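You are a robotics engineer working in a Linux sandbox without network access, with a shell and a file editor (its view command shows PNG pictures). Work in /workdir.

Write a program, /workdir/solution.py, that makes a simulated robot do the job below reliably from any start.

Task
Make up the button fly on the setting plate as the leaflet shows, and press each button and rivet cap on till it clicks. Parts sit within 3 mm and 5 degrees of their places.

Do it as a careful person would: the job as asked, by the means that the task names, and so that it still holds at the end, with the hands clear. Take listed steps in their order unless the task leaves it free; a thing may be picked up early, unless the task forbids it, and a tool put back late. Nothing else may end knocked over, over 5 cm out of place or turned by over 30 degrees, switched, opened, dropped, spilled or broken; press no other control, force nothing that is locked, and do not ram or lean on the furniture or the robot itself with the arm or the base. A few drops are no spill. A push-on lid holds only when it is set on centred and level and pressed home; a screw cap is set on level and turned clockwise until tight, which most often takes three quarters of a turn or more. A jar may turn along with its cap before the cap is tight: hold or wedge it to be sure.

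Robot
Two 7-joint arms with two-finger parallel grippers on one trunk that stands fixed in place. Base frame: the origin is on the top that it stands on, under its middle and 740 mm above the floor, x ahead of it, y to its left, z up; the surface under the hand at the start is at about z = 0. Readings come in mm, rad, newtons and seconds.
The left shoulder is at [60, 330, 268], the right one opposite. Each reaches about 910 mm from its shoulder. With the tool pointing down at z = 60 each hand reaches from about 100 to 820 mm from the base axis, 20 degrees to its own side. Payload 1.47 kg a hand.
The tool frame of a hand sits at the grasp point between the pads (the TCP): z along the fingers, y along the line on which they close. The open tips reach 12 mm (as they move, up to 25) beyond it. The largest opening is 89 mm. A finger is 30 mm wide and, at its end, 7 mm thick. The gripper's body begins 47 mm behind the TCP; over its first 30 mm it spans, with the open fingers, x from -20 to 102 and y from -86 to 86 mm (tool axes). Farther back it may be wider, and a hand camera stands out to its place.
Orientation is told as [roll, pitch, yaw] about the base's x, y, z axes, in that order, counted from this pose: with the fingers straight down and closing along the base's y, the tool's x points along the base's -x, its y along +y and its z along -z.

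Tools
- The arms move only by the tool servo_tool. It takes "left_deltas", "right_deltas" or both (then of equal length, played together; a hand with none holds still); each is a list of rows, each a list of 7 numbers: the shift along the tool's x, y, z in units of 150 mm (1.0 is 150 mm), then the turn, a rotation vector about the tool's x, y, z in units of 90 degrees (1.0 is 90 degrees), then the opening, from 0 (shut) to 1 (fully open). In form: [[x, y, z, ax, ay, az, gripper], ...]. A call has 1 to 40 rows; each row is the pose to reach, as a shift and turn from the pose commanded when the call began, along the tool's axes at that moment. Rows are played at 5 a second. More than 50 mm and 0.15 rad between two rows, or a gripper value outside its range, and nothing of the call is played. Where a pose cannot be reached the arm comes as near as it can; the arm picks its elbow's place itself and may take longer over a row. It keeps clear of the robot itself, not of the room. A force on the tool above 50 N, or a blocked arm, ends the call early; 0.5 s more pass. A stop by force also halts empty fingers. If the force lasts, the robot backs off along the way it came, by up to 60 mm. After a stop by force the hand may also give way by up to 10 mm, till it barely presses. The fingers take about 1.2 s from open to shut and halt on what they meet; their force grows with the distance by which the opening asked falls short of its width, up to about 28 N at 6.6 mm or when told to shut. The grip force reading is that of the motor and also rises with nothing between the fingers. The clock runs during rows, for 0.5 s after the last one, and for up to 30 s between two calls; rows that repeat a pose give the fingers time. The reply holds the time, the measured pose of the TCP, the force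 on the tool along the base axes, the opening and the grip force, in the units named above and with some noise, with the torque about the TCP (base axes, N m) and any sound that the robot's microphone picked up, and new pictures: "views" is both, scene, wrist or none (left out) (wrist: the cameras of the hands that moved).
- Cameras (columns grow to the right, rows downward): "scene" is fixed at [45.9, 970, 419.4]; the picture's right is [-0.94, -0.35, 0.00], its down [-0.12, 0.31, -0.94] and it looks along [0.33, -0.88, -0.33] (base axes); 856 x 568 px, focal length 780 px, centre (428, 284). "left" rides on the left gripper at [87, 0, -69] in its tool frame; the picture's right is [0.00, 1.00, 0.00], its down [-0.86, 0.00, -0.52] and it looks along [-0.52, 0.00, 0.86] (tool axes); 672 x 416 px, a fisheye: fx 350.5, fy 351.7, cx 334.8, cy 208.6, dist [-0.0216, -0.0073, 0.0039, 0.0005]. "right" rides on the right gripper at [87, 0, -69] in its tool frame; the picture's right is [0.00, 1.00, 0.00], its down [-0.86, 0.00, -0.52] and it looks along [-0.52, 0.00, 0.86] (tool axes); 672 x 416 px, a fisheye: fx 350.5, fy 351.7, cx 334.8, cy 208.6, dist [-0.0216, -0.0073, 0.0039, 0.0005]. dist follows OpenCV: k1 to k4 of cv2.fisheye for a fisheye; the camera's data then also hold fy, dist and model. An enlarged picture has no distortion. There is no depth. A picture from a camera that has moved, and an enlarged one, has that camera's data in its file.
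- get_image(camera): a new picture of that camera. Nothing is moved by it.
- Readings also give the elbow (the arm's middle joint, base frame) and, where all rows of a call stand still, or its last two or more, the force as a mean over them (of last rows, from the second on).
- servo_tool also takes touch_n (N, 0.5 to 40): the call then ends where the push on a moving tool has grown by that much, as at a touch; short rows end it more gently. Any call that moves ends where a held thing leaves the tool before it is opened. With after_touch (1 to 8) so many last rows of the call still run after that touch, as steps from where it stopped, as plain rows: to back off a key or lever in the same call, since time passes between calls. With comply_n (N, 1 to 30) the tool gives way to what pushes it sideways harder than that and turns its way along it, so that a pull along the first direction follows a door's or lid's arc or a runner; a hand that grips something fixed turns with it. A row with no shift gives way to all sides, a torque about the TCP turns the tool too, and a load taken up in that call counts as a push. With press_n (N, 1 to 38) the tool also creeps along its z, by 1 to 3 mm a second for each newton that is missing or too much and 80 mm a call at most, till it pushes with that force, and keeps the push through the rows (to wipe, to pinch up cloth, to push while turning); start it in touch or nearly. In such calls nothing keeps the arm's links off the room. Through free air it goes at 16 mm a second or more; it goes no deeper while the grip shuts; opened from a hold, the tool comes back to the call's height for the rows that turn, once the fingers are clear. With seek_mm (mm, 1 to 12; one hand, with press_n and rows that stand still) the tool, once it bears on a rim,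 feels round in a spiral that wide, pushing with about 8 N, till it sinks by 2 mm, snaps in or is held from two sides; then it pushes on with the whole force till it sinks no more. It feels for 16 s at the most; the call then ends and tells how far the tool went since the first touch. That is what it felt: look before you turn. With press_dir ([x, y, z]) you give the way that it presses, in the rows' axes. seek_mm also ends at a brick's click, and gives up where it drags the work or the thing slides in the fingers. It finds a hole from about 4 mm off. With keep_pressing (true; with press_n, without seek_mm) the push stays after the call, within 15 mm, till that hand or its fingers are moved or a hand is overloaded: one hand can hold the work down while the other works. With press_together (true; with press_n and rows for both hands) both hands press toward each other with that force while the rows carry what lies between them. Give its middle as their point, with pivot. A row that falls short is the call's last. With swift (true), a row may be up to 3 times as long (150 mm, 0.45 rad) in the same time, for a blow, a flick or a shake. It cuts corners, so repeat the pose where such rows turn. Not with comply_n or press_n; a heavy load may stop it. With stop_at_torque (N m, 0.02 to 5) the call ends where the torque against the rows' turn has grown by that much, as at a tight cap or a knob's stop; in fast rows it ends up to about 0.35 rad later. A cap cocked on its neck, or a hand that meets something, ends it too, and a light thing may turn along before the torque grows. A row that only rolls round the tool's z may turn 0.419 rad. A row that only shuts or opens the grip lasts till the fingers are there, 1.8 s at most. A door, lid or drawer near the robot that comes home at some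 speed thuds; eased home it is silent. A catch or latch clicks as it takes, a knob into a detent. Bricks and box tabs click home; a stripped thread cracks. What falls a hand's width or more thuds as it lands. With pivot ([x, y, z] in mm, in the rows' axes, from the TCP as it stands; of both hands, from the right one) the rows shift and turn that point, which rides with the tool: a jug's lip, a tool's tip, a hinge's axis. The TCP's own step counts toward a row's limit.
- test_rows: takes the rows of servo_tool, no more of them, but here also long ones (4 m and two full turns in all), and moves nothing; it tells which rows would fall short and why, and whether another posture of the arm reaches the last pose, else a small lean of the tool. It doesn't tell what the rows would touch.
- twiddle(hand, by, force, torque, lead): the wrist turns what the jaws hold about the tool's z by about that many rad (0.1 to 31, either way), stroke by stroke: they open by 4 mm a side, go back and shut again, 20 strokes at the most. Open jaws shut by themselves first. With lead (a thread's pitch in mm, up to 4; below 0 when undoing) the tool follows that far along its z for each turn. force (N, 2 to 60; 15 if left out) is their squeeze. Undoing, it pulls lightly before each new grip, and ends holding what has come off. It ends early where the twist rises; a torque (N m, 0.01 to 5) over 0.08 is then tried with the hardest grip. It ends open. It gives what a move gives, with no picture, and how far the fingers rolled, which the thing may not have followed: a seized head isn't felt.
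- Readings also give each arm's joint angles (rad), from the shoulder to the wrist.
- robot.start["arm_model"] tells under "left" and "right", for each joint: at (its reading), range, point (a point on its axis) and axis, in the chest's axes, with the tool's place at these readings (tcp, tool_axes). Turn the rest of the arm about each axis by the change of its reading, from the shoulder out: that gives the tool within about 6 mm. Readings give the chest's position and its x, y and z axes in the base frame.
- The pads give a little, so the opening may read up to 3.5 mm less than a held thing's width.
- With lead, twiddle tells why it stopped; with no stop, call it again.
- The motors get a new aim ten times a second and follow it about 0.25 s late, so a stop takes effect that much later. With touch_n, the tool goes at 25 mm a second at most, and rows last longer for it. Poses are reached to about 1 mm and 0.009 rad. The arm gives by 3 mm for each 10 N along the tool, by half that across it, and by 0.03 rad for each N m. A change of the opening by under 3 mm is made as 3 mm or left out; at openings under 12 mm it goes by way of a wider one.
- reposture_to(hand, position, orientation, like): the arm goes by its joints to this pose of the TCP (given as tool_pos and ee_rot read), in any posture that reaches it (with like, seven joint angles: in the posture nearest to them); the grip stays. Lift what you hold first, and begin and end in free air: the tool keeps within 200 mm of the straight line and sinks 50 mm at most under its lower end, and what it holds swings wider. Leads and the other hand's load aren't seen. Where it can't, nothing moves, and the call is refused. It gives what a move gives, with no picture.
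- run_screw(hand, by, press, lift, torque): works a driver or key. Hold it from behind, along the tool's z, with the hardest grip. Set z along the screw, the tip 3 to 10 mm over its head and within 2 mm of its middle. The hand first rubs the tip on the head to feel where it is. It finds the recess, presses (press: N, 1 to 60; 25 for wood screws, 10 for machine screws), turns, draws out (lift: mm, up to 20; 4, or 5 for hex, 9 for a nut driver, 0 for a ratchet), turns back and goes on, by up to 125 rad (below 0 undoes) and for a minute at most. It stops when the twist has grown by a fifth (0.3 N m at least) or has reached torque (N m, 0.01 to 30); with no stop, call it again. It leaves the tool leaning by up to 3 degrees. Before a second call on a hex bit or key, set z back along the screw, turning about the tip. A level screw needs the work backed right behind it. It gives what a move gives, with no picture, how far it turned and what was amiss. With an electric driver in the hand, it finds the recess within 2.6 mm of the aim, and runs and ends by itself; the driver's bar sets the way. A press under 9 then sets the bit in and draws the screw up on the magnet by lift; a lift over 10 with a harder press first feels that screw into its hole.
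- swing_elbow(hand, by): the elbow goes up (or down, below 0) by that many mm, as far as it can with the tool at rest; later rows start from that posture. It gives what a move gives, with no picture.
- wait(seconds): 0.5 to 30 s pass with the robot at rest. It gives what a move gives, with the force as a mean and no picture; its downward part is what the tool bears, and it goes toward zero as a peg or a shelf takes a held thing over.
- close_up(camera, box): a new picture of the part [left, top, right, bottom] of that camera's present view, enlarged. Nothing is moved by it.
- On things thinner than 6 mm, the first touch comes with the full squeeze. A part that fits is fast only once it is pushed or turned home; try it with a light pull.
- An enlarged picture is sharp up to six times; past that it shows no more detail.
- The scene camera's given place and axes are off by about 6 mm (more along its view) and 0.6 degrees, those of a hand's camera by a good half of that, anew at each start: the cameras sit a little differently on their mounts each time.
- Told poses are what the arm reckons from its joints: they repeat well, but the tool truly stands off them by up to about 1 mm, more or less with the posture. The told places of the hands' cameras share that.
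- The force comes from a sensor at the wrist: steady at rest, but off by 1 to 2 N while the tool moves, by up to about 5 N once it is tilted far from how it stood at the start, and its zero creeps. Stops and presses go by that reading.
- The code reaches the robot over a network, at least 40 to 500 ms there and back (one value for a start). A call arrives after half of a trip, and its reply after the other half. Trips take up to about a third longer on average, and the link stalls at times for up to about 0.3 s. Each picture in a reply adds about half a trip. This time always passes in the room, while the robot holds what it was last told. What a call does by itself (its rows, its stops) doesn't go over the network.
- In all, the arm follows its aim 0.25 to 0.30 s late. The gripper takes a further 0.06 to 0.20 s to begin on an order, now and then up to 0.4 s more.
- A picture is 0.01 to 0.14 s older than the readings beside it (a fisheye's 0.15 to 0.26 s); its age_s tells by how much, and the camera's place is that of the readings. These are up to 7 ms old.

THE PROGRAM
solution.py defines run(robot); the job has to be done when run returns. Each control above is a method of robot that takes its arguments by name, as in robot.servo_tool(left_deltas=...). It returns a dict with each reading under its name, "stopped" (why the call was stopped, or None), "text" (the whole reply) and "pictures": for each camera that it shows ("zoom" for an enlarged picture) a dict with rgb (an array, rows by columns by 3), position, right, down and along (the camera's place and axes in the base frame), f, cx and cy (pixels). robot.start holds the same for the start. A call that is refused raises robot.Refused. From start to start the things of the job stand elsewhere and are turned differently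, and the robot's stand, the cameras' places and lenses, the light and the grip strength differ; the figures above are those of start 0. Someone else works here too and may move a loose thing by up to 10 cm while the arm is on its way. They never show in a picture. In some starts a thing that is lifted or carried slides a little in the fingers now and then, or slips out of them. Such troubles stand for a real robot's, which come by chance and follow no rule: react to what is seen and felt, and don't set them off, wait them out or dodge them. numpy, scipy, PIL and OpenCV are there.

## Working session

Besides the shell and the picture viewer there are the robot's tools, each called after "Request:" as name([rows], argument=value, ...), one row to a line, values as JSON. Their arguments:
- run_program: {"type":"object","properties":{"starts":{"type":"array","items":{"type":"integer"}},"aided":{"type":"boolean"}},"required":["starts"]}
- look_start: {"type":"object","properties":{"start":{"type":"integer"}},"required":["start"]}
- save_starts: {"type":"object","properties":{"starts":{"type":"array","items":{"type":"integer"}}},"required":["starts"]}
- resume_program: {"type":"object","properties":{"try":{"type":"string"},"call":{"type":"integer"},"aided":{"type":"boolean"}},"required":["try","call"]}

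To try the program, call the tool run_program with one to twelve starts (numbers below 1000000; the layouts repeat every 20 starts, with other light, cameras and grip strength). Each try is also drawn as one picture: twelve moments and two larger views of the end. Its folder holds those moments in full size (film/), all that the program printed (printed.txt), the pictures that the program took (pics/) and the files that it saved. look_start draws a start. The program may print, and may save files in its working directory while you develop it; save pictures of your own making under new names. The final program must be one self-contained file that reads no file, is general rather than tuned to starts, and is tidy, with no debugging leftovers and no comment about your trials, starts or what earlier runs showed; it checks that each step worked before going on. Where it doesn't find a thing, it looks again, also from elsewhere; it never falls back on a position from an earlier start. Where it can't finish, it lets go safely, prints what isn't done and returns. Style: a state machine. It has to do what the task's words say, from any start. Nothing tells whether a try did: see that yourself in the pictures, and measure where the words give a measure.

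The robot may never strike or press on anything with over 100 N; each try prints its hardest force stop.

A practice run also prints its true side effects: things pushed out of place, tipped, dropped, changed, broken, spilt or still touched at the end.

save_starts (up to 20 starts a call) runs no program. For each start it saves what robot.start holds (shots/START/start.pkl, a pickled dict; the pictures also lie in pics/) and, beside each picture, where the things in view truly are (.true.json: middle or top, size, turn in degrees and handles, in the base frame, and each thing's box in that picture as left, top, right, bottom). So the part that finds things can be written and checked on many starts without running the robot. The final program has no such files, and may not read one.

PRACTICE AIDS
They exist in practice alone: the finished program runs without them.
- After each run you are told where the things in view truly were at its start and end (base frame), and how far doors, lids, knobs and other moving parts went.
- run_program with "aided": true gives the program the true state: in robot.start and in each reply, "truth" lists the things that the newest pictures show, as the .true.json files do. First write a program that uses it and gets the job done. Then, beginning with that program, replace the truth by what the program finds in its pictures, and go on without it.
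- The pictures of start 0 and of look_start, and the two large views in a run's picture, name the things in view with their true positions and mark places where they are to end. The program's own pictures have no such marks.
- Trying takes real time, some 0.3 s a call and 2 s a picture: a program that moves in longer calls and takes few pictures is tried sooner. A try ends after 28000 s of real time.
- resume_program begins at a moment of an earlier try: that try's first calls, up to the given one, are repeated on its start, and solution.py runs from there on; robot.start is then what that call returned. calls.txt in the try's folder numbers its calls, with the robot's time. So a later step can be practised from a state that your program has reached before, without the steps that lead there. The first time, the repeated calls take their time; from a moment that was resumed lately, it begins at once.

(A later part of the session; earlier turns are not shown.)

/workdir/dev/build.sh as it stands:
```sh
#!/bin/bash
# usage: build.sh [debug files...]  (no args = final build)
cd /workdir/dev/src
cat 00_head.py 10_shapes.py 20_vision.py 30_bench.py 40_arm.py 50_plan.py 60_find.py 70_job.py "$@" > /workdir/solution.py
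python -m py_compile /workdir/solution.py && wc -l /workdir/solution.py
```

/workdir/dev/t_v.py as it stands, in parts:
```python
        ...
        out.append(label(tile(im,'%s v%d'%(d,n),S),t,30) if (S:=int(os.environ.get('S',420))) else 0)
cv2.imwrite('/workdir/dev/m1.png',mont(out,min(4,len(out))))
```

```bash
cd /workdir; grep -n " BA \|find_plate\|_sight_f\|SETBACK" runs/026_start120/log.txt | cut -c1-220; n=$(grep -n "left hand fell short" runs/026_start120/log.txt | head -1 | cut -d: -f1); sed -n "$((n-14)),$((n+30))p" runs/026_start120/log.txt | cut -c1-240
```

```text
7:  13.2      find_plate [right [. [336.9  80.2 396.8] z[ 0.242 -0.002 -0.97 ] [ 0.85 -0.03  0.22  1.63 -0.21  1.42  1.09] 0.0]] -> False (0.5s)
10:  16.4      find_plate [right [. [336.3 204.8 397.1] z[ 0.235  0.062 -0.97 ] [ 1.16  0.36  0.02  1.14 -0.2   1.49  0.92] 0.0]] -> True (3.5s)
14:  23.2      _sight_fingertips [right] -> [-0.01  0.08  1.  ] (1.2s)
25:  40.6      BA [  0.71   2.34 -11.57   0.79   0.39   0.97  -5.42  -2.3    2.75] rms 0.122 max 0.39 n 111
30:  50.3      _sight_fingertips [left] -> [-0.02  0.11  0.99] (1.1s)
41:  67.5      BA [-3.32  2.15 -1.1   1.23  0.23 -1.61 -0.45  0.05  0.51] rms 0.073 max 0.15 n 102
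101: 137.6   SETBACK approach the tack is no longer where it was
166: 201.1   SETBACK pick stopped in row 6 (left hand): the held thing left the tool; the commanded pose is now the measured one
231: 262.0   SETBACK pick the left hand fell short
 250.3      recess_in [v64 seat] -> [315.4  192.53  19.  ] z[-0. -0.  1.] (1.6s)
 250.3      is_seated [v64 seat] -> True (1.9s)
 250.3 TICK_OFF real 386
 250.3 CHOOSE real 386
 250.3      _best_grip [[tack[119.37 -87.94   6.  ]/0 tack[ 160.65 -254.15    6.  ]/0 tack[195.14  -4.81  15.  ]/0]] -> grip(left tack[ 160.65 -254.15    6.  ]/0 direct=True w=3 cost=3.7 lean=0 inhand=[10.5   0.   28.55] z[-0.  0. -1.]) (1.
 250.3 APPROACH real 388
 256.3         #153 repost left [ 169.95 -258.05   74.7 ] rot [0.004, 0.002, -0.355] F [-1.1, 0.2, 0.0] w 14.8  q [ 1.34  0.6   0.05  1.66 -0.04  0.89 -2.08] dq 0.05
 257.3         #154 servo_ left [ 170.45 -257.35   75.1 ] rot [0.0, 0.004, -0.353] F [-0.2, 0.0, 0.2] w 14.8 
 257.3      identify [[ 160.65 -254.15    6.  ] [v45 v65] steel [0. 0. 1.]] -> tack[ 160.72 -253.84    6.  ]/0 s=0.49 e=2 (0.9s)
 257.3      refit [tack[ 160.65 -254.15    6.  ]/0 v65] -> True (0.9s)
 257.3      _best_grip [[tack[ 160.72 -253.84    6.  ]/0]] -> grip(left tack[ 160.72 -253.84    6.  ]/0 direct=True w=3 cost=3.4 lean=0 inhand=[10.5   0.   28.55] z[ 0. -0. -1.]) (0.6s)
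 257.3 PICK real 396
 257.3           aim [ 170.58 -257.46   28.55] [0.0, 0.0, -0.352]
 262.0         #156 servo_ left [ 170.65 -257.65   36.1 ] rot [0.0, 0.004, -0.353] F [0.5, 0.3, 0.3] w 14.8 
 262.0   SETBACK pick the left hand fell short
 262.0 RECOVER real 400
 263.1         #157 wait right [ 526.8 -303.   398.3] rot [-0.096, -0.033, -0.736] F [0.1, -0.4, 0.1] w 0.0 
 264.2         #158 wait left [ 170.75 -257.75   36.2 ] rot [0.0, 0.004, -0.353] F [0.4, 0.0, 0.5] w 14.8 
 266.0         #159 servo_ left [ 170.85 -257.15   75.7 ] rot [0.0, 0.004, -0.353] F [0.1, 0.2, 0.0] w 14.8 
 266.0 INSPECT real 404
 268.2         #160 repost left [276.15 152.35 143.1 ] rot [-0.002, -0.012, 1.309] F [0.0, 0.2, 0.2] w 14.8  q [ 0.71 -0.56 -0.01  2.81 -0.03  0.9  -1.12] dq 0.01
 269.3         #161 wait left [276.25 152.05 143.6 ] rot [0.0, -0.016, 1.311] F [0.2, 0.1, 0.4] w 14.8 
 269.3      recess_in [v67 seat] -> [315.41 230.18  19.  ] z[-0.  0.  1.] (1.7s)
 269.3      is_seated [v67 seat] -> None (1.7s)
 273.3         #166 repost left [315.15 234.95 126.2 ] rot [-0.002, -0.053, 2.1] F [0.0, 0.0, 0.5] w 14.8  q [ 0.37 -0.52  0.01  2.83 -0.04  0.87 -0.64] dq 0.01
 274.4         #167 wait left [315.05 234.45 126.3 ] rot [-0.003, -0.054, 2.096] F [0.0, -0.2, 0.4] w 14.8 
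 274.4      recess_in [v70 seat] -> [315.35 230.18  19.  ] z[-0. -0.  1.] (1.9s)
 274.4      is_seated [v70 seat] -> True (2.2s)
 274.4      recess_in [v68 seat] -> [315.41 192.14  19.  ] z[-0.  0.  1.] (2.1s)
 274.4      is_seated [v68 seat] -> True (2.4s)
 274.4      recess_in [v69 seat] -> [315.41 154.15  19.  ] z[0. 0. 1.] (2.1s)
 274.4      is_seated [v69 seat] -> False (2.4s)
 282.9         #169 repost left [313.95 157.75 126.2 ] rot [-0.005, -0.052, 2.355] F [0.4, 0.1, 0.3] w 14.8  q [ 0.58 -0.37  0.02  2.71 -0.01  0.85 -0.18] dq 0.02
 283.9         #170 wait left [313.85 158.45 126.2 ] rot [-0.004, -0.051, 2.353] F [0.1, -0.2, 0.4] w 14.8 
 283.9      recess_in [v71 seat] -> [315.42 154.21  19.  ] z[ 0. -0.  1.] (2.5s)
 283.9      is_seated [v71 seat] -> False (2.8s)
 283.9 SEARCH real 436
 289.5         #172 repost left [ 156.45 -225.35  231.3 ] rot [-0.002, 0.31, 1.835] F [-0.5, 0.3, 0.2] w 14.8  q [ 1.36  0.1   0.06  2.01 -0.06  0.72  0.14] dq 0.06
 290.6         #173 wait left [ 156.25 -225.35  231.3 ] rot [-0.002, 0.31, 1.835] F [-0.6, 0.1, 0.3] w 14.8 
 290.6      _new_spots [v72 .] -> [[395.28 -58.39  14.  ] [ 160.49 -256.37    5.  ] [ 171.88 -181.22    5.  ] [ 164.95 -167.32   14.  ] [ 326.31 -179.63    5.  ] [ 439.08 -179.95    5.  ] [ 293.41 -178.85    6.  ] [ 376.09 -180.78    5.  ] 
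 290.6      identify [[395.28 -58.39  14.  ] [v73] copper] -> rivet post[390.73 -64.62  13.25]/125 s=0.38 e=-2 (0.9s)
 290.6      identify [[ 160.49 -256.37    5.  ] [v74] steel] -> tack[ 160.45 -254.05    6.  ]/0 s=0.70 e=23 (0.5s)
 290.6      _scan [left [ 160.72 -253.84    6.  ] .] -> [v72 [[0.38187218009022533 rivet post[390.73 -64.62  13.25]/125]]] (7.9s)
 290.6 CHOOSE real 451
 290.6      _best_grip [[tack[119.37 -87.94   6.  ]/0 tack[195.14  -4.81  15.  ]/0 tack[ 160.45 -254.05    6.  ]/0]] -> grip(left tack[119.37 -87.94   6.  ]/0 direct=True w=3 cost=3.9 lean=0 inhand=[10.5   0.   28.55] z[ 0.  0. -1.]) (1.9s)
```

View /workdir/runs/026_start120/film.png

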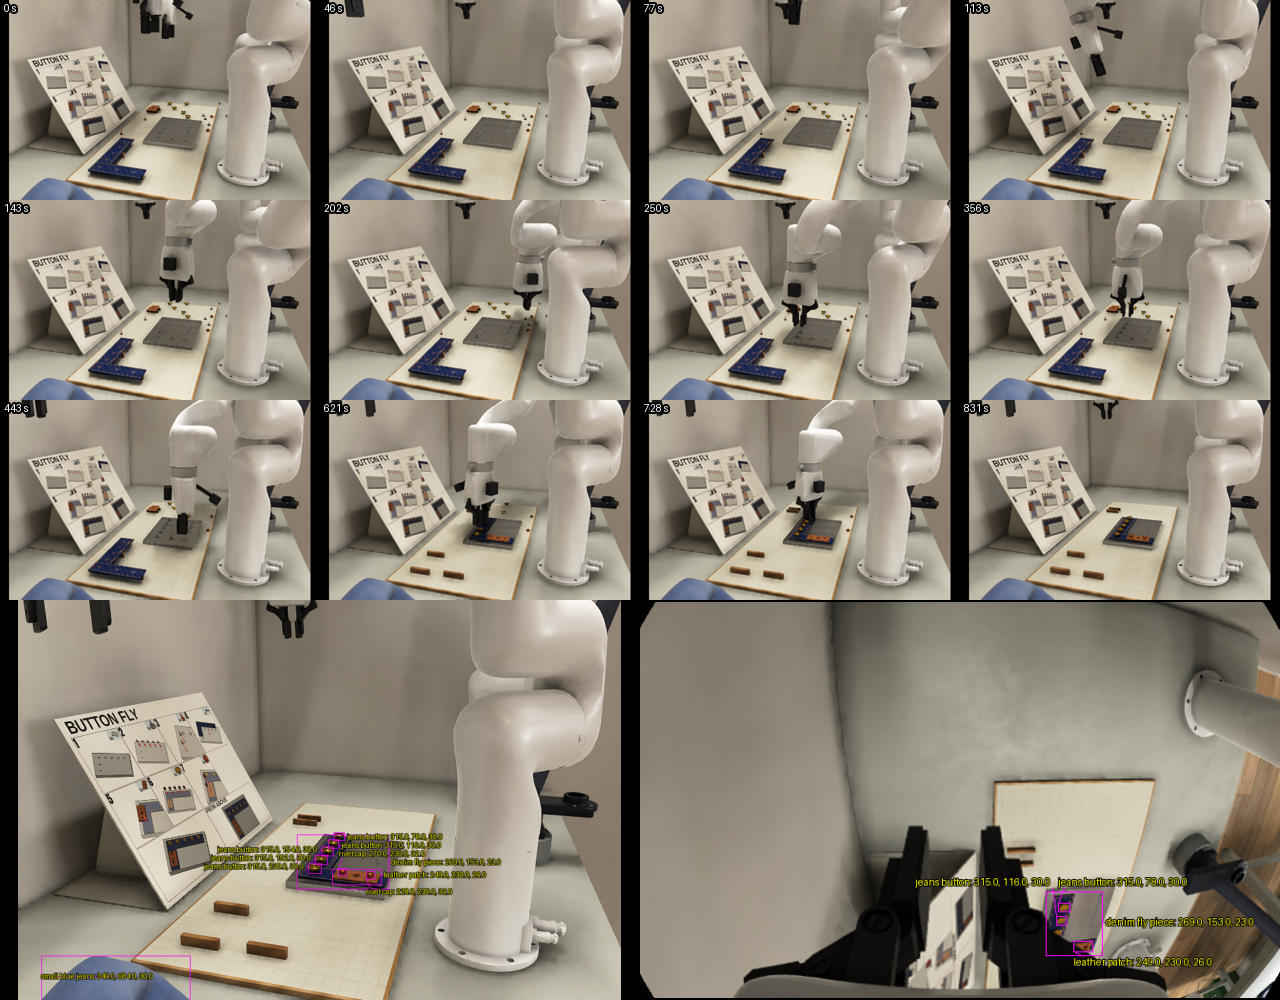

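```bash
cd /workdir; sed -n '156,157p' runs/026_start120/calls.txt | cut -c1-400; grep -n "_best_grip.*-> grip([a-z]* tack\[ 16" runs/026_start120/log.txt | sed 's/_best_grip.*-> //' | cut -c1-200; n=$(grep -n "_best_grip.*-> grip([a-z]* tack\[ 16" runs/026_start120/log.txt | tail -1 | cut -d: -f1); sed -n "$((n-5)),$((n+6))p" runs/026_start120/log.txt | cut -c1-200; grep -l "fell short" runs/0[12]*/printed.txt; dev/build.sh; cp -r dev/src dev/src_027; grep -n "import\|open(" solution.py
```

```text
156 262.0 s servo_tool
157 263.1 s wait
221: 250.3      grip(left tack[ 160.65 -254.15    6.  ]/0 direct=True w=3 cost=3.7 lean=0 inhand=[10.5   0.   28.55] z[-0.  0. -1.]) (1.8s)
227: 257.3      grip(left tack[ 160.72 -253.84    6.  ]/0 direct=True w=3 cost=3.4 lean=0 inhand=[10.5   0.   28.55] z[ 0. -0. -1.]) (0.6s)
327: 356.3      grip(left tack[ 160.45 -254.05    6.  ]/0 direct=True w=3 cost=8.2 lean=0 inhand=[10.5   0.   28.55] z[ 0. -0. -1.]) (0.6s)
333: 363.6      grip(left tack[ 160.55 -254.01    6.  ]/0 direct=True w=3 cost=7.4 lean=0 inhand=[10.5   0.   28.55] z[ 0. -0. -1.]) (0.6s)
 356.3 APPROACH real 543
 362.6         #209 repost left [ 159.65 -243.55   74.7 ] rot [-0.002, -0.002, 1.653] F [0.3, 0.0, 0.1] w 14.8  q [ 1.36  0.55  0.04  1.74 -0.03  0.85 -0.07] dq 0.04
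 363.6         #210 servo_ left [ 159.85 -243.75   75.2 ] rot [-0.002, -0.002, 1.656] F [0.5, 0.4, 0.4] w 14.8 
 363.6      identify [[ 160.45 -254.05    6.  ] [v74 v81] steel [ 0. -0.  1.]] -> tack[ 160.55 -254.01    6.  ]/0 s=0.66 e=11 (1.0s)
 363.6      refit [tack[ 160.45 -254.05    6.  ]/0 v81] -> True (1.0s)
 363.6      _best_grip [[tack[ 160.55 -254.01    6.  ]/0]] -> grip(left tack[ 160.55 -254.01    6.  ]/0 direct=True w=3 cost=7.4 lean=0 inhand=[10.5   0.   28.55] z[ 0. -0. -1.]) (0.6s)
 363.6 PICK real 552
 363.6           aim [ 159.66 -243.55   28.55] [0.0, 0.0, 1.655]
 369.1         #212 servo_ left [ 159.65 -243.55   28.7 ] rot [-0.002, -0.002, 1.656] F [0.3, 0.1, 0.6] w 14.8 
 370.5         #213 servo_ left [ 159.65 -243.65   28.7 ] rot [-0.002, -0.002, 1.656] F [0.4, -0.1, 0.7] w 2.9 
 372.7         #214 servo_ left [ 159.35 -243.35   78.8 ] rot [0.0, -0.002, 1.656] F [0.2, 0.0, 0.3] w 2.9 
 372.7 CARRY real 561
runs/012_start36/printed.txt
runs/012_start40/printed.txt
runs/012_start58/printed.txt
runs/014_start60/printed.txt
runs/016_start80/printed.txt
runs/017_start100/printed.txt
runs/019_start0/printed.txt
runs/019_start1/printed.txt
runs/019_start20/printed.txt
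runs/020_start0/printed.txt
runs/020_start1/printed.txt
runs/020_start20/printed.txt
runs/020_start32/printed.txt
runs/026_start120/printed.txt
2170 /workdir/solution.py
11:import collections
12:import contextlib
13:import functools
14:import itertools
16:import cv2
17:import numpy as np
18:from scipy.optimize import least_squares
19:from scipy.sparse.csgraph import dijkstra
20:from scipy.spatial.transform import Rotation
```

Request:
run_program(starts=[130,131,132,135,137,139,140,142,144,145,147,148])

```text
start 130: the program ran to its end; ended at 887 s after 425 calls; force stops 0; side effects: none; picture: runs/027_start130/film.png
truly, at the start (base frame, mm): button tack middle [245.0, -55.0, 15.0], turned -90.0 degrees; button tack middle [257.0, -90.0, 15.0], turned -90.0 degrees; button tack middle [414.0, -132.0, 15.0], turned 133.0 degrees; button tack middle [216.0, -201.0, 15.0], turned 66.0 degrees; button tack middle [143.0, -133.0, 6.0], turned -10.0 degrees; rivet post middle [445.0, 36.0, 16.0], turned 74.0 degrees; rivet post middle [469.0, -5.0, 16.0], turned -25.0 degrees; denim fly piece middle [399.0, 323.0, 25.0], turned -90.0 degrees; leather patch middle [460.0, -90.0, 23.0], turned 0.0 degrees; jeans button middle [310.0, -50.0, 14.0], turned -90.0 degrees; jeans button middle [349.0, -39.0, 14.0], turned -175.0 degrees; jeans button middle [411.0, -244.0, 5.0], turned 174.0 degrees; jeans button middle [457.0, -142.0, 14.0], turned -68.0 degrees; jeans button middle [186.0, -106.0, 5.0], turned 75.0 degrees; rivet cap middle [425.0, -189.0, 13.0], turned 38.0 degrees; rivet cap middle [325.0, -220.0, 13.0], turned 148.0 degrees
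truly, at the end (base frame, mm): button tack middle [365.0, 142.0, 25.0], turned -81.0 degrees; button tack middle [365.0, 104.0, 25.0], turned -91.0 degrees; button tack middle [364.0, 180.0, 25.0], turned -168.0 degrees; button tack middle [365.0, 66.0, 25.0], turned -1.0 degrees; rivet post middle [320.0, 180.0, 26.0], turned 113.0 degrees; rivet post middle [278.0, 180.0, 26.0], turned 36.0 degrees; denim fly piece middle [319.0, 104.0, 23.0], turned -90.0 degrees; leather patch middle [299.0, 181.0, 26.0], turned 90.0 degrees; jeans button middle [364.0, 180.0, 30.0], turned -70.0 degrees; jeans button middle [365.0, 142.0, 30.0], turned -135.0 degrees; jeans button middle [365.0, 66.0, 30.0], turned -136.0 degrees; jeans button middle [365.0, 104.0, 30.0], turned 12.0 degrees; jeans button middle [365.0, 28.0, 30.0], turned -74.0 degrees; rivet cap middle [320.0, 180.0, 32.0], turned 98.0 degrees; rivet cap middle [278.0, 180.0, 32.0], turned 138.0 degrees; small blue jeans middle [399.0, 634.0, 30.0], its own corners (two of the hem, then the upper outer ends) [[392.0, 645.0, 2.0], [315.0, 637.0, 6.0], [296.0, 580.0, 16.0], [393.0, 693.0, 61.0]], the middle of its top edge [402.0, 622.0, 37.0], 22% lying open
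set_down: reposture_to was refused: it found no way there; nothing moved
The button fly is made up.

start 131: the program ran to its end; ended at 1029 s after 454 calls; force stops 0; side effects: none; picture: runs/027_start131/film.png
truly, at the start (base frame, mm): button tack middle [245.0, -55.0, 15.0], turned -90.0 degrees; button tack middle [257.0, -90.0, 15.0], turned -90.0 degrees; button tack middle [333.0, -135.0, 15.0], turned -32.0 degrees; button tack middle [270.0, -312.0, 6.0], turned -154.0 degrees; button tack middle [273.0, -345.0, 6.0], turned 67.0 degrees; rivet post middle [419.0, 204.0, 16.0], turned -62.0 degrees; rivet post middle [450.0, 111.0, 16.0], turned -28.0 degrees; denim fly piece middle [400.0, 323.0, 25.0], turned -90.0 degrees; leather patch middle [460.0, -90.0, 23.0], turned 0.0 degrees; jeans button middle [310.0, -50.0, 14.0], turned -90.0 degrees; jeans button middle [433.0, -170.0, 14.0], turned 150.0 degrees; jeans button middle [491.0, -214.0, 14.0], turned 45.0 degrees; jeans button middle [395.0, -212.0, 14.0], turned 106.0 degrees; jeans button middle [517.0, -130.0, 7.0], turned 132.0 degrees; rivet cap middle [519.0, -170.0, 6.0], turned -87.0 degrees; rivet cap middle [437.0, -242.0, 4.0], turned 85.0 degrees
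truly, at the end (base frame, mm): button tack middle [365.0, 143.0, 25.0], turned -29.0 degrees; button tack middle [365.0, 180.0, 25.0], turned -18.0 degrees; button tack middle [365.0, 104.0, 25.0], turned -42.0 degrees; button tack middle [365.0, 67.0, 25.0], turned -52.0 degrees; button tack middle [364.0, 28.0, 25.0], turned 14.0 degrees; rivet post middle [277.0, 180.0, 26.0], turned -83.0 degrees; rivet post middle [320.0, 180.0, 26.0], turned -54.0 degrees; denim fly piece middle [319.0, 104.0, 23.0], turned -90.0 degrees; leather patch middle [299.0, 181.0, 26.0], turned 90.0 degrees; jeans button middle [365.0, 180.0, 30.0], turned -70.0 degrees; jeans button middle [365.0, 67.0, 30.0], turned -160.0 degrees; jeans button middle [365.0, 104.0, 30.0], turned 15.0 degrees; jeans button middle [365.0, 143.0, 30.0], turned -175.0 degrees; jeans button middle [364.0, 28.0, 30.0], turned 131.0 degrees; rivet cap middle [277.0, 180.0, 32.0], turned 144.0 degrees; rivet cap middle [320.0, 180.0, 32.0], turned 145.0 degrees
The button fly is made up.

start 132: the program ran to its end; ended at 853 s after 406 calls; force stops 0; side effects: none; picture: runs/027_start132/film.png
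truly, at the start (base frame, mm): button tack middle [195.0, -5.0, 15.0], turned -90.0 degrees; button tack middle [207.0, -40.0, 15.0], turned -90.0 degrees; button tack middle [283.0, -33.0, 15.0], turned 57.0 degrees; button tack middle [137.0, -161.0, 6.0], turned 19.0 degrees; button tack middle [223.0, -261.0, 6.0], turned -157.0 degrees; rivet post middle [429.0, 36.0, 16.0], turned -24.0 degrees; rivet post middle [392.0, 200.0, 16.0], turned 62.0 degrees; denim fly piece middle [349.0, 373.0, 25.0], turned -90.0 degrees; leather patch middle [410.0, -40.0, 23.0], turned 0.0 degrees; jeans button middle [260.0, 0.0, 14.0], turned -90.0 degrees; jeans button middle [309.0, -164.0, 14.0], turned -12.0 degrees; jeans button middle [346.0, -149.0, 14.0], turned 121.0 degrees; jeans button middle [447.0, -156.0, 14.0], turned -37.0 degrees; jeans button middle [303.0, -119.0, 14.0], turned 50.0 degrees; rivet cap middle [437.0, -99.0, 13.0], turned -46.0 degrees; rivet cap middle [301.0, -75.0, 13.0], turned 117.0 degrees
truly, at the end (base frame, mm): button tack middle [315.0, 154.0, 25.0], turned -61.0 degrees; button tack middle [315.0, 117.0, 25.0], turned -70.0 degrees; button tack middle [315.0, 192.0, 25.0], turned 68.0 degrees; button tack middle [315.0, 79.0, 25.0], turned 86.0 degrees; button tack middle [315.0, 230.0, 25.0], turned -136.0 degrees; rivet post middle [270.0, 230.0, 26.0], turned -24.0 degrees; rivet post middle [228.0, 230.0, 26.0], turned 63.0 degrees; denim fly piece middle [269.0, 153.0, 23.0], turned -90.0 degrees; leather patch middle [249.0, 230.0, 26.0], turned -90.0 degrees; jeans button middle [315.0, 192.0, 30.0], turned -31.0 degrees; jeans button middle [315.0, 79.0, 30.0], turned 58.0 degrees; jeans button middle [315.0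, 154.0, 30.0], turned -159.0 degrees; jeans button middle [315.0, 230.0, 30.0], turned -60.0 degrees; jeans button middle [315.0, 117.0, 30.0], turned 119.0 degrees; rivet cap middle [270.0, 230.0, 32.0], turned 15.0 degrees; rivet cap middle [228.0, 230.0, 32.0], turned -172.0 degrees
The button fly is made up.

start 135: the program ran to its end; ended at 999 s after 479 calls; force stops 0; side effects: none; picture: runs/027_start135/film.png
truly, at the start (base frame, mm): button tack middle [245.0, -55.0, 15.0], turned -90.0 degrees; button tack middle [257.0, -90.0, 15.0], turned -90.0 degrees; button tack middle [224.0, 27.0, 15.0], turned -111.0 degrees; button tack middle [278.0, -238.0, 8.0], turned -25.0 degrees; button tack middle [104.0, -178.0, 6.0], turned 13.0 degrees; rivet post middle [474.0, 37.0, 16.0], turned -13.0 degrees; rivet post middle [481.0, 162.0, 16.0], turned -175.0 degrees; denim fly piece middle [400.0, 323.0, 25.0], turned -90.0 degrees; leather patch middle [460.0, -90.0, 23.0], turned 0.0 degrees; jeans button middle [310.0, -50.0, 14.0], turned -90.0 degrees; jeans button middle [216.0, -104.0, 14.0], turned -76.0 degrees; jeans button middle [502.0, -135.0, 14.0], turned -51.0 degrees; jeans button middle [400.0, -197.0, 14.0], turned 94.0 degrees; jeans button middle [315.0, -238.0, 6.0], turned -141.0 degrees; rivet cap middle [422.0, -129.0, 13.0], turned -52.0 degrees; rivet cap middle [357.0, -215.0, 13.0], turned -161.0 degrees
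truly, at the end (base frame, mm): button tack middle [365.0, 143.0, 25.0], turned -80.0 degrees; button tack middle [364.0, 105.0, 25.0], turned -71.0 degrees; button tack middle [365.0, 28.0, 25.0], turned 41.0 degrees; button tack middle [365.0, 66.0, 25.0], turned 93.0 degrees; rivet post middle [277.0, 180.0, 26.0], turned 135.0 degrees; denim fly piece middle [319.0, 103.0, 23.0], turned -90.0 degrees; leather patch middle [299.0, 180.0, 26.0], turned 90.0 degrees; jeans button middle [365.0, 180.0, 30.0], turned -71.0 degrees; jeans button middle [365.0, 143.0, 30.0], turned 4.0 degrees; jeans button middle [365.0, 66.0, 30.0], turned -92.0 degrees; jeans button middle [364.0, 105.0, 30.0], turned 174.0 degrees; jeans button middle [365.0, 28.0, 30.0], turned -90.0 degrees; rivet cap middle [320.0, 179.0, 32.0], turned -32.0 degrees; rivet cap middle [277.0, 180.0, 32.0], turned -71.0 degrees; small blue jeans middle [399.0, 634.0, 30.0], its own corners (two of the hem, then the upper outer ends) [[392.0, 645.0, 2.0], [316.0, 637.0, 6.0], [296.0, 580.0, 16.0], [393.0, 693.0, 61.0]], the middle of its top edge [402.0, 621.0, 37.0], 22% lying open
approach: the tack is no longer where it was
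The button fly is made up.

start 137: the program ran to its end; ended at 1236 s after 583 calls; force stops 0; side effects: none; picture: runs/027_start137/film.png
truly, at the start (base frame, mm): button tack middle [195.0, -5.0, 15.0], turned -90.0 degrees; button tack middle [207.0, -40.0, 15.0], turned -90.0 degrees; button tack middle [153.0, -16.0, 6.0], turned -62.0 degrees; button tack middle [150.0, -101.0, 6.0], turned 137.0 degrees; button tack middle [235.0, -120.0, 15.0], turned -70.0 degrees; rivet post middle [433.0, 61.0, 16.0], turned 167.0 degrees; rivet post middle [381.0, 69.0, 16.0], turned -55.0 degrees; denim fly piece middle [349.0, 373.0, 25.0], turned -90.0 degrees; leather patch middle [410.0, -40.0, 23.0], turned 0.0 degrees; jeans button middle [260.0, 0.0, 14.0], turned -90.0 degrees; jeans button middle [164.0, 169.0, 14.0], turned 105.0 degrees; jeans button middle [443.0, -101.0, 14.0], turned -111.0 degrees; jeans button middle [354.0, -194.0, 5.0], turned 58.0 degrees; jeans button middle [393.0, -139.0, 14.0], turned 150.0 degrees; rivet cap middle [149.0, 24.0, 4.0], turned -54.0 degrees; rivet cap middle [310.0, -105.0, 13.0], turned 31.0 degrees
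truly, at the end (base frame, mm): button tack middle [316.0, 192.0, 25.0], turned -49.0 degrees; button tack middle [315.0, 154.0, 25.0], turned -61.0 degrees; button tack middle [315.0, 78.0, 25.0], turned -43.0 degrees; button tack middle [315.0, 116.0, 25.0], turned -174.0 degrees; button tack middle [315.0, 230.0, 25.0], turned -59.0 degrees; rivet post middle [269.0, 230.0, 26.0], turned 178.0 degrees; rivet post middle [227.0, 230.0, 26.0], turned -59.0 degrees; denim fly piece middle [270.0, 153.0, 23.0], turned -90.0 degrees; leather patch middle [249.0, 230.0, 26.0], turned -90.0 degrees; jeans button middle [315.0, 154.0, 30.0], turned -120.0 degrees; jeans button middle [315.0, 230.0, 30.0], turned 165.0 degrees; jeans button middle [316.0, 192.0, 30.0], turned -32.0 degrees; jeans button middle [315.0, 78.0, 30.0], turned 118.0 degrees; jeans button middle [315.0, 116.0, 30.0], turned -140.0 degrees; rivet cap middle [227.0, 230.0, 32.0], turned -64.0 degrees; rivet cap middle [269.0, 230.0, 32.0], turned 81.0 degrees
check: the tack does not sit right
inspect: a tack has left its seat
lower: the tack stops 3.8 mm above its seat
The button fly is made up.

start 139: the program ran to its end; ended at 975 s after 485 calls; force stops 0; side effects: none; picture: runs/027_start139/film.png
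truly, at the start (base frame, mm): button tack middle [195.0, -5.0, 15.0], turned -90.0 degrees; button tack middle [207.0, -40.0, 15.0], turned -90.0 degrees; button tack middle [148.0, -65.0, 6.0], turned -26.0 degrees; button tack middle [66.0, -102.0, 6.0], turned -69.0 degrees; button tack middle [134.0, -132.0, 6.0], turned -75.0 degrees; rivet post middle [326.0, 19.0, 16.0], turned 119.0 degrees; denim fly piece middle [349.0, 373.0, 25.0], turned -90.0 degrees; leather patch middle [410.0, -40.0, 23.0], turned 0.0 degrees; jeans button middle [260.0, 0.0, 14.0], turned -90.0 degrees; jeans button middle [396.0, -191.0, 7.0], turned 10.0 degrees; jeans button middle [435.0, -135.0, 14.0], turned 136.0 degrees; jeans button middle [545.0, -114.0, 5.0], turned 69.0 degrees; jeans button middle [379.0, -85.0, 14.0], turned 167.0 degrees; rivet cap middle [325.0, -140.0, 13.0], turned 85.0 degrees; rivet cap middle [272.0, -158.0, 13.0], turned -9.0 degrees; button fly leaflet middle [583.0, 144.0, 133.0], turned -91.0 degrees
truly, at the end (base frame, mm): button tack middle [315.0, 192.0, 25.0], turned -50.0 degrees; button tack middle [315.0, 231.0, 25.0], turned -78.0 degrees; button tack middle [315.0, 78.0, 25.0], turned 13.0 degrees; button tack middle [315.0, 116.0, 25.0], turned -18.0 degrees; button tack middle [314.0, 155.0, 25.0], turned -76.0 degrees; rivet post middle [270.0, 231.0, 26.0], turned 6.0 degrees; rivet post middle [228.0, 231.0, 26.0], turned 110.0 degrees; denim fly piece middle [269.0, 153.0, 23.0], turned -90.0 degrees; leather patch middle [250.0, 232.0, 26.0], turned -90.0 degrees; jeans button middle [314.0, 155.0, 30.0], turned -40.0 degrees; jeans button middle [315.0, 78.0, 30.0], turned 125.0 degrees; jeans button middle [315.0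, 192.0, 30.0], turned -174.0 degrees; jeans button middle [315.0, 116.0, 30.0], turned 159.0 degrees; jeans button middle [315.0, 231.0, 30.0], turned 127.0 degrees; rivet cap middle [270.0, 231.0, 32.0], turned 106.0 degrees; rivet cap middle [228.0, 231.0, 32.0], turned 116.0 degrees
pick: the fingers met something beside the button
The button fly is made up.

start 140: the program ran to its end; ended at 893 s after 444 calls; force stops 0; side effects: none; picture: runs/027_start140/film.png
truly, at the start (base frame, mm): button tack middle [195.0, -5.0, 15.0], turned -90.0 degrees; button tack middle [207.0, -40.0, 15.0], turned -90.0 degrees; button tack middle [175.0, 51.0, 15.0], turned 143.0 degrees; button tack middle [160.0, -254.0, 6.0], turned -168.0 degrees; button tack middle [118.0, -88.0, 6.0], turned -116.0 degrees; rivet post middle [442.0, 215.0, 16.0], turned -3.0 degrees; rivet post middle [410.0, 66.0, 16.0], turned 9.0 degrees; denim fly piece middle [350.0, 373.0, 25.0], turned -90.0 degrees; leather patch middle [410.0, -40.0, 23.0], turned 0.0 degrees; jeans button middle [260.0, 0.0, 14.0], turned -90.0 degrees; jeans button middle [296.0, -165.0, 14.0], turned -21.0 degrees; jeans button middle [286.0, -44.0, 14.0], turned -25.0 degrees; jeans button middle [368.0, -146.0, 14.0], turned -168.0 degrees; jeans button middle [334.0, -89.0, 14.0], turned -128.0 degrees; rivet cap middle [172.0, 108.0, 13.0], turned 133.0 degrees; rivet cap middle [174.0, -35.0, 13.0], turned 4.0 degrees
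truly, at the end (base frame, mm): button tack middle [315.0, 154.0, 25.0], turned 168.0 degrees; button tack middle [315.0, 78.0, 25.0], turned -176.0 degrees; button tack middle [316.0, 117.0, 25.0], turned -103.0 degrees; rivet post middle [228.0, 229.0, 26.0], turned 13.0 degrees; denim fly piece middle [270.0, 153.0, 23.0], turned -90.0 degrees; leather patch middle [249.0, 230.0, 26.0], turned -90.0 degrees; jeans button middle [315.0, 154.0, 30.0], turned -40.0 degrees; jeans button middle [315.0, 78.0, 30.0], turned 49.0 degrees; jeans button middle [316.0, 117.0, 30.0], turned 16.0 degrees; jeans button middle [315.0, 230.0, 30.0], turned 162.0 degrees; jeans button middle [315.0, 192.0, 30.0], turned -49.0 degrees; rivet cap middle [270.0, 230.0, 32.0], turned 113.0 degrees; rivet cap middle [228.0, 229.0, 32.0], turned -36.0 degrees; small blue jeans middle [349.0, 684.0, 30.0], its own corners (two of the hem, then the upper outer ends) [[342.0, 695.0, 2.0], [266.0, 687.0, 6.0], [246.0, 630.0, 16.0], [343.0, 743.0, 61.0]], the middle of its top edge [352.0, 671.0, 37.0], 22% lying open
pick: the left hand fell short
The button fly is made up.

start 142: the program ran to its end; ended at 1194 s after 560 calls; force stops 0; side effects: none; picture: runs/027_start142/film.png
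truly, at the start (base frame, mm): button tack middle [195.0, -5.0, 15.0], turned -90.0 degrees; button tack middle [207.0, -40.0, 15.0], turned -90.0 degrees; button tack middle [326.0, -147.0, 15.0], turned 30.0 degrees; button tack middle [193.0, -190.0, 6.0], turned -36.0 degrees; button tack middle [225.0, -190.0, 6.0], turned -66.0 degrees; rivet post middle [391.0, 64.0, 16.0], turned 15.0 degrees; rivet post middle [326.0, 25.0, 16.0], turned -40.0 degrees; denim fly piece middle [349.0, 373.0, 25.0], turned -90.0 degrees; leather patch middle [410.0, -40.0, 23.0], turned 0.0 degrees; jeans button middle [260.0, 0.0, 14.0], turned -90.0 degrees; jeans button middle [171.0, 88.0, 14.0], turned -62.0 degrees; jeans button middle [324.0, -98.0, 14.0], turned 17.0 degrees; jeans button middle [451.0, -130.0, 14.0], turned 52.0 degrees; jeans button middle [138.0, -56.0, 5.0], turned 79.0 degrees; rivet cap middle [435.0, -183.0, 6.0], turned 180.0 degrees; rivet cap middle [361.0, -171.0, 13.0], turned 127.0 degrees
truly, at the end (base frame, mm): button tack middle [315.0, 192.0, 25.0], turned -86.0 degrees; button tack middle [315.0, 230.0, 25.0], turned -90.0 degrees; button tack middle [315.0, 155.0, 25.0], turned 9.0 degrees; button tack middle [315.0, 116.0, 25.0], turned 16.0 degrees; button tack middle [315.0, 78.0, 25.0], turned -25.0 degrees; rivet post middle [270.0, 230.0, 26.0], turned 15.0 degrees; rivet post middle [228.0, 230.0, 26.0], turned -49.0 degrees; denim fly piece middle [269.0, 152.0, 23.0], turned -89.0 degrees; leather patch middle [249.0, 229.0, 26.0], turned -89.0 degrees; jeans button middle [315.0, 155.0, 30.0], turned -40.0 degrees; jeans button middle [315.0, 230.0, 30.0], turned -143.0 degrees; jeans button middle [315.0, 116.0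, 30.0], turned 77.0 degrees; jeans button middle [315.0, 192.0, 30.0], turned 117.0 degrees; jeans button middle [315.0, 78.0, 30.0], turned 118.0 degrees; rivet cap middle [228.0, 230.0, 33.0], turned -111.0 degrees; rivet cap middle [270.0, 230.0, 33.0], turned 177.0 degrees
pick: the fingers met something beside the tack
carry: stopped (left hand): the held thing left the tool; the commanded pose is now the measured one
The button fly is made up.

start 144: the program ran to its end; ended at 868 s after 457 calls; force stops 0; side effects: none; picture: runs/027_start144/film.png
truly, at the start (base frame, mm): button tack middle [245.0, -55.0, 15.0], turned -90.0 degrees; button tack middle [257.0, -90.0, 15.0], turned -90.0 degrees; button tack middle [414.0, -194.0, 15.0], turned 19.0 degrees; button tack middle [199.0, -278.0, 6.0], turned -12.0 degrees; button tack middle [270.0, -270.0, 6.0], turned -53.0 degrees; rivet post middle [421.0, 32.0, 16.0], turned 151.0 degrees; rivet post middle [431.0, 69.0, 16.0], turned 11.0 degrees; denim fly piece middle [399.0, 323.0, 25.0], turned -90.0 degrees; leather patch middle [460.0, -90.0, 23.0], turned 0.0 degrees; jeans button middle [310.0, -50.0, 14.0], turned -90.0 degrees; jeans button middle [215.0, 51.0, 14.0], turned -22.0 degrees; jeans button middle [476.0, -191.0, 14.0], turned 101.0 degrees; jeans button middle [352.0, -241.0, 5.0], turned 89.0 degrees; jeans button middle [326.0, -161.0, 14.0], turned -124.0 degrees; rivet cap middle [206.0, 17.0, 6.0], turned 90.0 degrees; rivet cap middle [382.0, -134.0, 13.0], turned -158.0 degrees
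truly, at the end (base frame, mm): button tack middle [364.0, 142.0, 25.0], turned -29.0 degrees; button tack middle [365.0, 180.0, 25.0], turned 18.0 degrees; button tack middle [365.0, 28.0, 25.0], turned 79.0 degrees; button tack middle [364.0, 104.0, 25.0], turned 79.0 degrees; button tack middle [364.0, 66.0, 25.0], turned 29.0 degrees; rivet post middle [320.0, 181.0, 26.0], turned -168.0 degrees; rivet post middle [278.0, 180.0, 26.0], turned 56.0 degrees; denim fly piece middle [319.0, 103.0, 23.0], turned -90.0 degrees; leather patch middle [300.0, 180.0, 26.0], turned 90.0 degrees; jeans button middle [365.0, 180.0, 30.0], turned -70.0 degrees; jeans button middle [364.0, 142.0, 30.0], turned 38.0 degrees; jeans button middle [365.0, 28.0, 30.0], turned 61.0 degrees; jeans button middle [364.0, 66.0, 30.0], turned 49.0 degrees; jeans button middle [364.0, 104.0, 30.0], turned -54.0 degrees; rivet cap middle [278.0, 180.0, 32.0], turned 13.0 degrees; rivet cap middle [320.0, 181.0, 32.0], turned -148.0 degrees
pick: stopped in row 6 (left hand): the held thing left the tool; the commanded pose is now the measured one
The button fly is made up.

start 145: the program ran to its end; ended at 950 s after 507 calls; force stops 0; side effects: none; picture: runs/027_start145/film.png
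truly, at the start (base frame, mm): button tack middle [195.0, -55.0, 15.0], turned -90.0 degrees; button tack middle [207.0, -90.0, 15.0], turned -90.0 degrees; button tack middle [363.0, -189.0, 15.0], turned 151.0 degrees; button tack middle [55.0, -221.0, 6.0], turned 58.0 degrees; button tack middle [143.0, -134.0, 6.0], turned -34.0 degrees; rivet post middle [305.0, -105.0, 16.0], turned 171.0 degrees; rivet post middle [361.0, -68.0, 16.0], turned 51.0 degrees; denim fly piece middle [349.0, 323.0, 25.0], turned -90.0 degrees; leather patch middle [410.0, -90.0, 23.0], turned 0.0 degrees; jeans button middle [260.0, -50.0, 14.0], turned -90.0 degrees; jeans button middle [246.0, -243.0, 5.0], turned -111.0 degrees; jeans button middle [331.0, -144.0, 14.0], turned 144.0 degrees; jeans button middle [400.0, -135.0, 14.0], turned -108.0 degrees; jeans button middle [322.0, -221.0, 14.0], turned 149.0 degrees; rivet cap middle [411.0, -221.0, 13.0], turned -85.0 degrees; rivet cap middle [422.0, -172.0, 13.0], turned -128.0 degrees
truly, at the end (base frame, mm): button tack middle [314.0, 142.0, 25.0], turned -79.0 degrees; button tack middle [315.0, 104.0, 25.0], turned -80.0 degrees; button tack middle [315.0, 180.0, 25.0], turned 111.0 degrees; button tack middle [314.0, 28.0, 25.0], turned 100.0 degrees; button tack middle [314.0, 66.0, 25.0], turned 24.0 degrees; rivet post middle [228.0, 180.0, 26.0], turned -180.0 degrees; rivet post middle [270.0, 180.0, 26.0], turned 30.0 degrees; denim fly piece middle [269.0, 103.0, 23.0], turned -90.0 degrees; leather patch middle [248.0, 180.0, 26.0], turned 90.0 degrees; jeans button middle [315.0, 180.0, 30.0], turned -150.0 degrees; jeans button middle [314.0, 28.0, 30.0], turned -160.0 degrees; jeans button middle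 [315.0, 104.0, 30.0], turned -146.0 degrees; jeans button middle [314.0, 142.0, 30.0], turned -38.0 degrees; jeans button middle [314.0, 66.0, 30.0], turned -131.0 degrees; rivet cap middle [228.0, 180.0, 32.0], turned -33.0 degrees; rivet cap middle [270.0, 180.0, 32.0], turned -98.0 degrees
pick: stopped in row 6 (left hand): the held thing left the tool; the commanded pose is now the measured one
The button fly is made up.

start 147: the program ran to its end; ended at 1127 s after 492 calls; force stops 0; side effects: none; picture: runs/027_start147/film.png
truly, at the start (base frame, mm): button tack middle [195.0, -5.0, 15.0], turned -90.0 degrees; button tack middle [207.0, -40.0, 15.0], turned -90.0 degrees; button tack middle [147.0, -5.0, 3.0], turned 22.0 degrees; button tack middle [109.0, -90.0, 6.0], turned 95.0 degrees; button tack middle [187.0, -194.0, 6.0], turned 134.0 degrees; rivet post middle [423.0, 193.0, 16.0], turned 45.0 degrees; rivet post middle [377.0, 61.0, 16.0], turned -154.0 degrees; denim fly piece middle [349.0, 373.0, 25.0], turned -90.0 degrees; leather patch middle [410.0, -40.0, 23.0], turned 0.0 degrees; jeans button middle [260.0, 0.0, 14.0], turned -90.0 degrees; jeans button middle [438.0, -96.0, 14.0], turned 119.0 degrees; jeans button middle [304.0, -86.0, 14.0], turned 7.0 degrees; jeans button middle [357.0, -179.0, 14.0], turned 96.0 degrees; jeans button middle [378.0, -87.0, 14.0], turned 110.0 degrees; rivet cap middle [385.0, -148.0, 13.0], turned -13.0 degrees; rivet cap middle [151.0, 63.0, 4.0], turned 27.0 degrees
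truly, at the end (base frame, mm): button tack middle [315.0, 193.0, 25.0], turned -20.0 degrees; button tack middle [314.0, 79.0, 25.0], turned -170.0 degrees; button tack middle [315.0, 116.0, 25.0], turned 103.0 degrees; button tack middle [315.0, 154.0, 25.0], turned -161.0 degrees; rivet post middle [228.0, 230.0, 26.0], turned 44.0 degrees; rivet post middle [270.0, 230.0, 26.0], turned -156.0 degrees; denim fly piece middle [270.0, 154.0, 23.0], turned -90.0 degrees; leather patch middle [250.0, 230.0, 26.0], turned -89.0 degrees; jeans button middle [315.0, 154.0, 30.0], turned -40.0 degrees; jeans button middle [315.0, 193.0, 30.0], turned -172.0 degrees; jeans button middle [315.0, 116.0, 30.0], turned 67.0 degrees; jeans button middle [314.0, 79.0, 30.0], turned 166.0 degrees; jeans button middle [315.0, 230.0, 30.0], turned 70.0 degrees; rivet cap middle [270.0, 230.0, 32.0], turned 37.0 degrees; rivet cap middle [228.0, 230.0, 32.0], turned -2.0 degrees; small blue jeans middle [348.0, 684.0, 30.0], its own corners (two of the hem, then the upper outer ends) [[342.0, 695.0, 2.0], [265.0, 687.0, 6.0], [246.0, 630.0, 16.0], [343.0, 743.0, 61.0]], the middle of its top edge [352.0, 672.0, 37.0], 22% lying open
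approach: the tack is no longer where it was
The button fly is made up.

start 148: the program ran to its end; ended at 935 s after 494 calls; force stops 0; side effects: none; picture: runs/027_start148/film.png
truly, at the start (base frame, mm): button tack middle [195.0, -105.0, 15.0], turned -90.0 degrees; button tack middle [207.0, -140.0, 15.0], turned -90.0 degrees; button tack middle [364.0, -202.0, 15.0], turned -91.0 degrees; button tack middle [218.0, -316.0, 6.0], turned -98.0 degrees; button tack middle [58.0, -225.0, 6.0], turned -61.0 degrees; rivet post middle [421.0, -65.0, 16.0], turned 108.0 degrees; rivet post middle [454.0, -149.0, 16.0], turned 25.0 degrees; denim fly piece middle [350.0, 273.0, 25.0], turned -90.0 degrees; leather patch middle [410.0, -140.0, 23.0], turned 0.0 degrees; jeans button middle [260.0, -100.0, 14.0], turned -90.0 degrees; jeans button middle [301.0, -139.0, 14.0], turned -131.0 degrees; jeans button middle [149.0, -132.0, 5.0], turned -53.0 degrees; jeans button middle [439.0, -224.0, 14.0], turned -111.0 degrees; jeans button middle [300.0, -84.0, 14.0], turned 36.0 degrees; rivet cap middle [166.0, -72.0, 13.0], turned -82.0 degrees; rivet cap middle [357.0, -292.0, 4.0], turned 112.0 degrees
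truly, at the end (base frame, mm): button tack middle [315.0, 54.0, 25.0], turned -79.0 degrees; button tack middle [315.0, 92.0, 25.0], turned -81.0 degrees; button tack middle [315.0, 130.0, 25.0], turned -99.0 degrees; button tack middle [315.0, 17.0, 25.0], turned -89.0 degrees; button tack middle [315.0, -23.0, 25.0], turned -33.0 degrees; rivet post middle [269.0, 130.0, 26.0], turned 163.0 degrees; rivet post middle [228.0, 129.0, 26.0], turned -55.0 degrees; denim fly piece middle [270.0, 53.0, 23.0], turned -90.0 degrees; leather patch middle [248.0, 130.0, 26.0], turned 90.0 degrees; jeans button middle [315.0, 130.0, 30.0], turned -70.0 degrees; jeans button middle [315.0, 54.0, 30.0], turned -91.0 degrees; jeans button middle [315.0, 17.0, 30.0], turned -13.0 degrees; jeans button middle [315.0, -23.0, 30.0], turned -152.0 degrees; jeans button middle [315.0, 92.0, 30.0], turned 77.0 degrees; rivet cap middle [269.0, 130.0, 32.0], turned -122.0 degrees; rivet cap middle [228.0, 129.0, 32.0], turned 171.0 degrees
approach: the tack is no longer where it was
pick: stopped in row 6 (left hand): the held thing left the tool; the commanded pose is now the measured one
pick: stopped in row 5 (left hand): the held thing left the tool; the commanded pose is now the measured one
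The button fly is made up.
```

```bash
cd /workdir; cmp solution.py runs/027_start130/solution.py && echo same; ls runs/027_start142 runs/027_start142/film; python - <<'EOF'
import cv2,glob,numpy as np
ims=[]
for r in sorted(glob.glob('/workdir/runs/027_start*')):
    fs=sorted(glob.glob(r+'/film/*.*'))
    im=cv2.imread([f for f in fs if f.endswith(('png','jpg'))][-1])
    h,w=im.shape[:2]
    im=cv2.resize(im[int(h*.47):int(h*.80),int(w*.33):int(w*.75)],(480,250),interpolation=cv2.INTER_CUBIC)
    cv2.putText(im,r[-3:],(5,20),0,.7,(0,0,255),2); ims.append(im)
cv2.imwrite('/workdir/dev/m1.png',np.vstack([np.hstack(ims[k:k+3]) for k in range(0,12,3)]))
EOF
grep -n -i "truth\|debug\|trial\|pickle\|start [0-9]\|earlier run" solution.py; python -m pyflakes solution.py 2>&1 | head
```

```text
same
runs/027_start142:
calls.txt
film
film.png
pics
printed.txt
solution.py

runs/027_start142/film:
00_0s.png
01_38s.png
02_78s.png
03_125s.png
04_189s.png
05_263s.png
06_418s.png
07_584s.png
08_775s.png
09_906s.png
10_1063s.png
11_1194s.png
python3.13: No module named pyflakes
```

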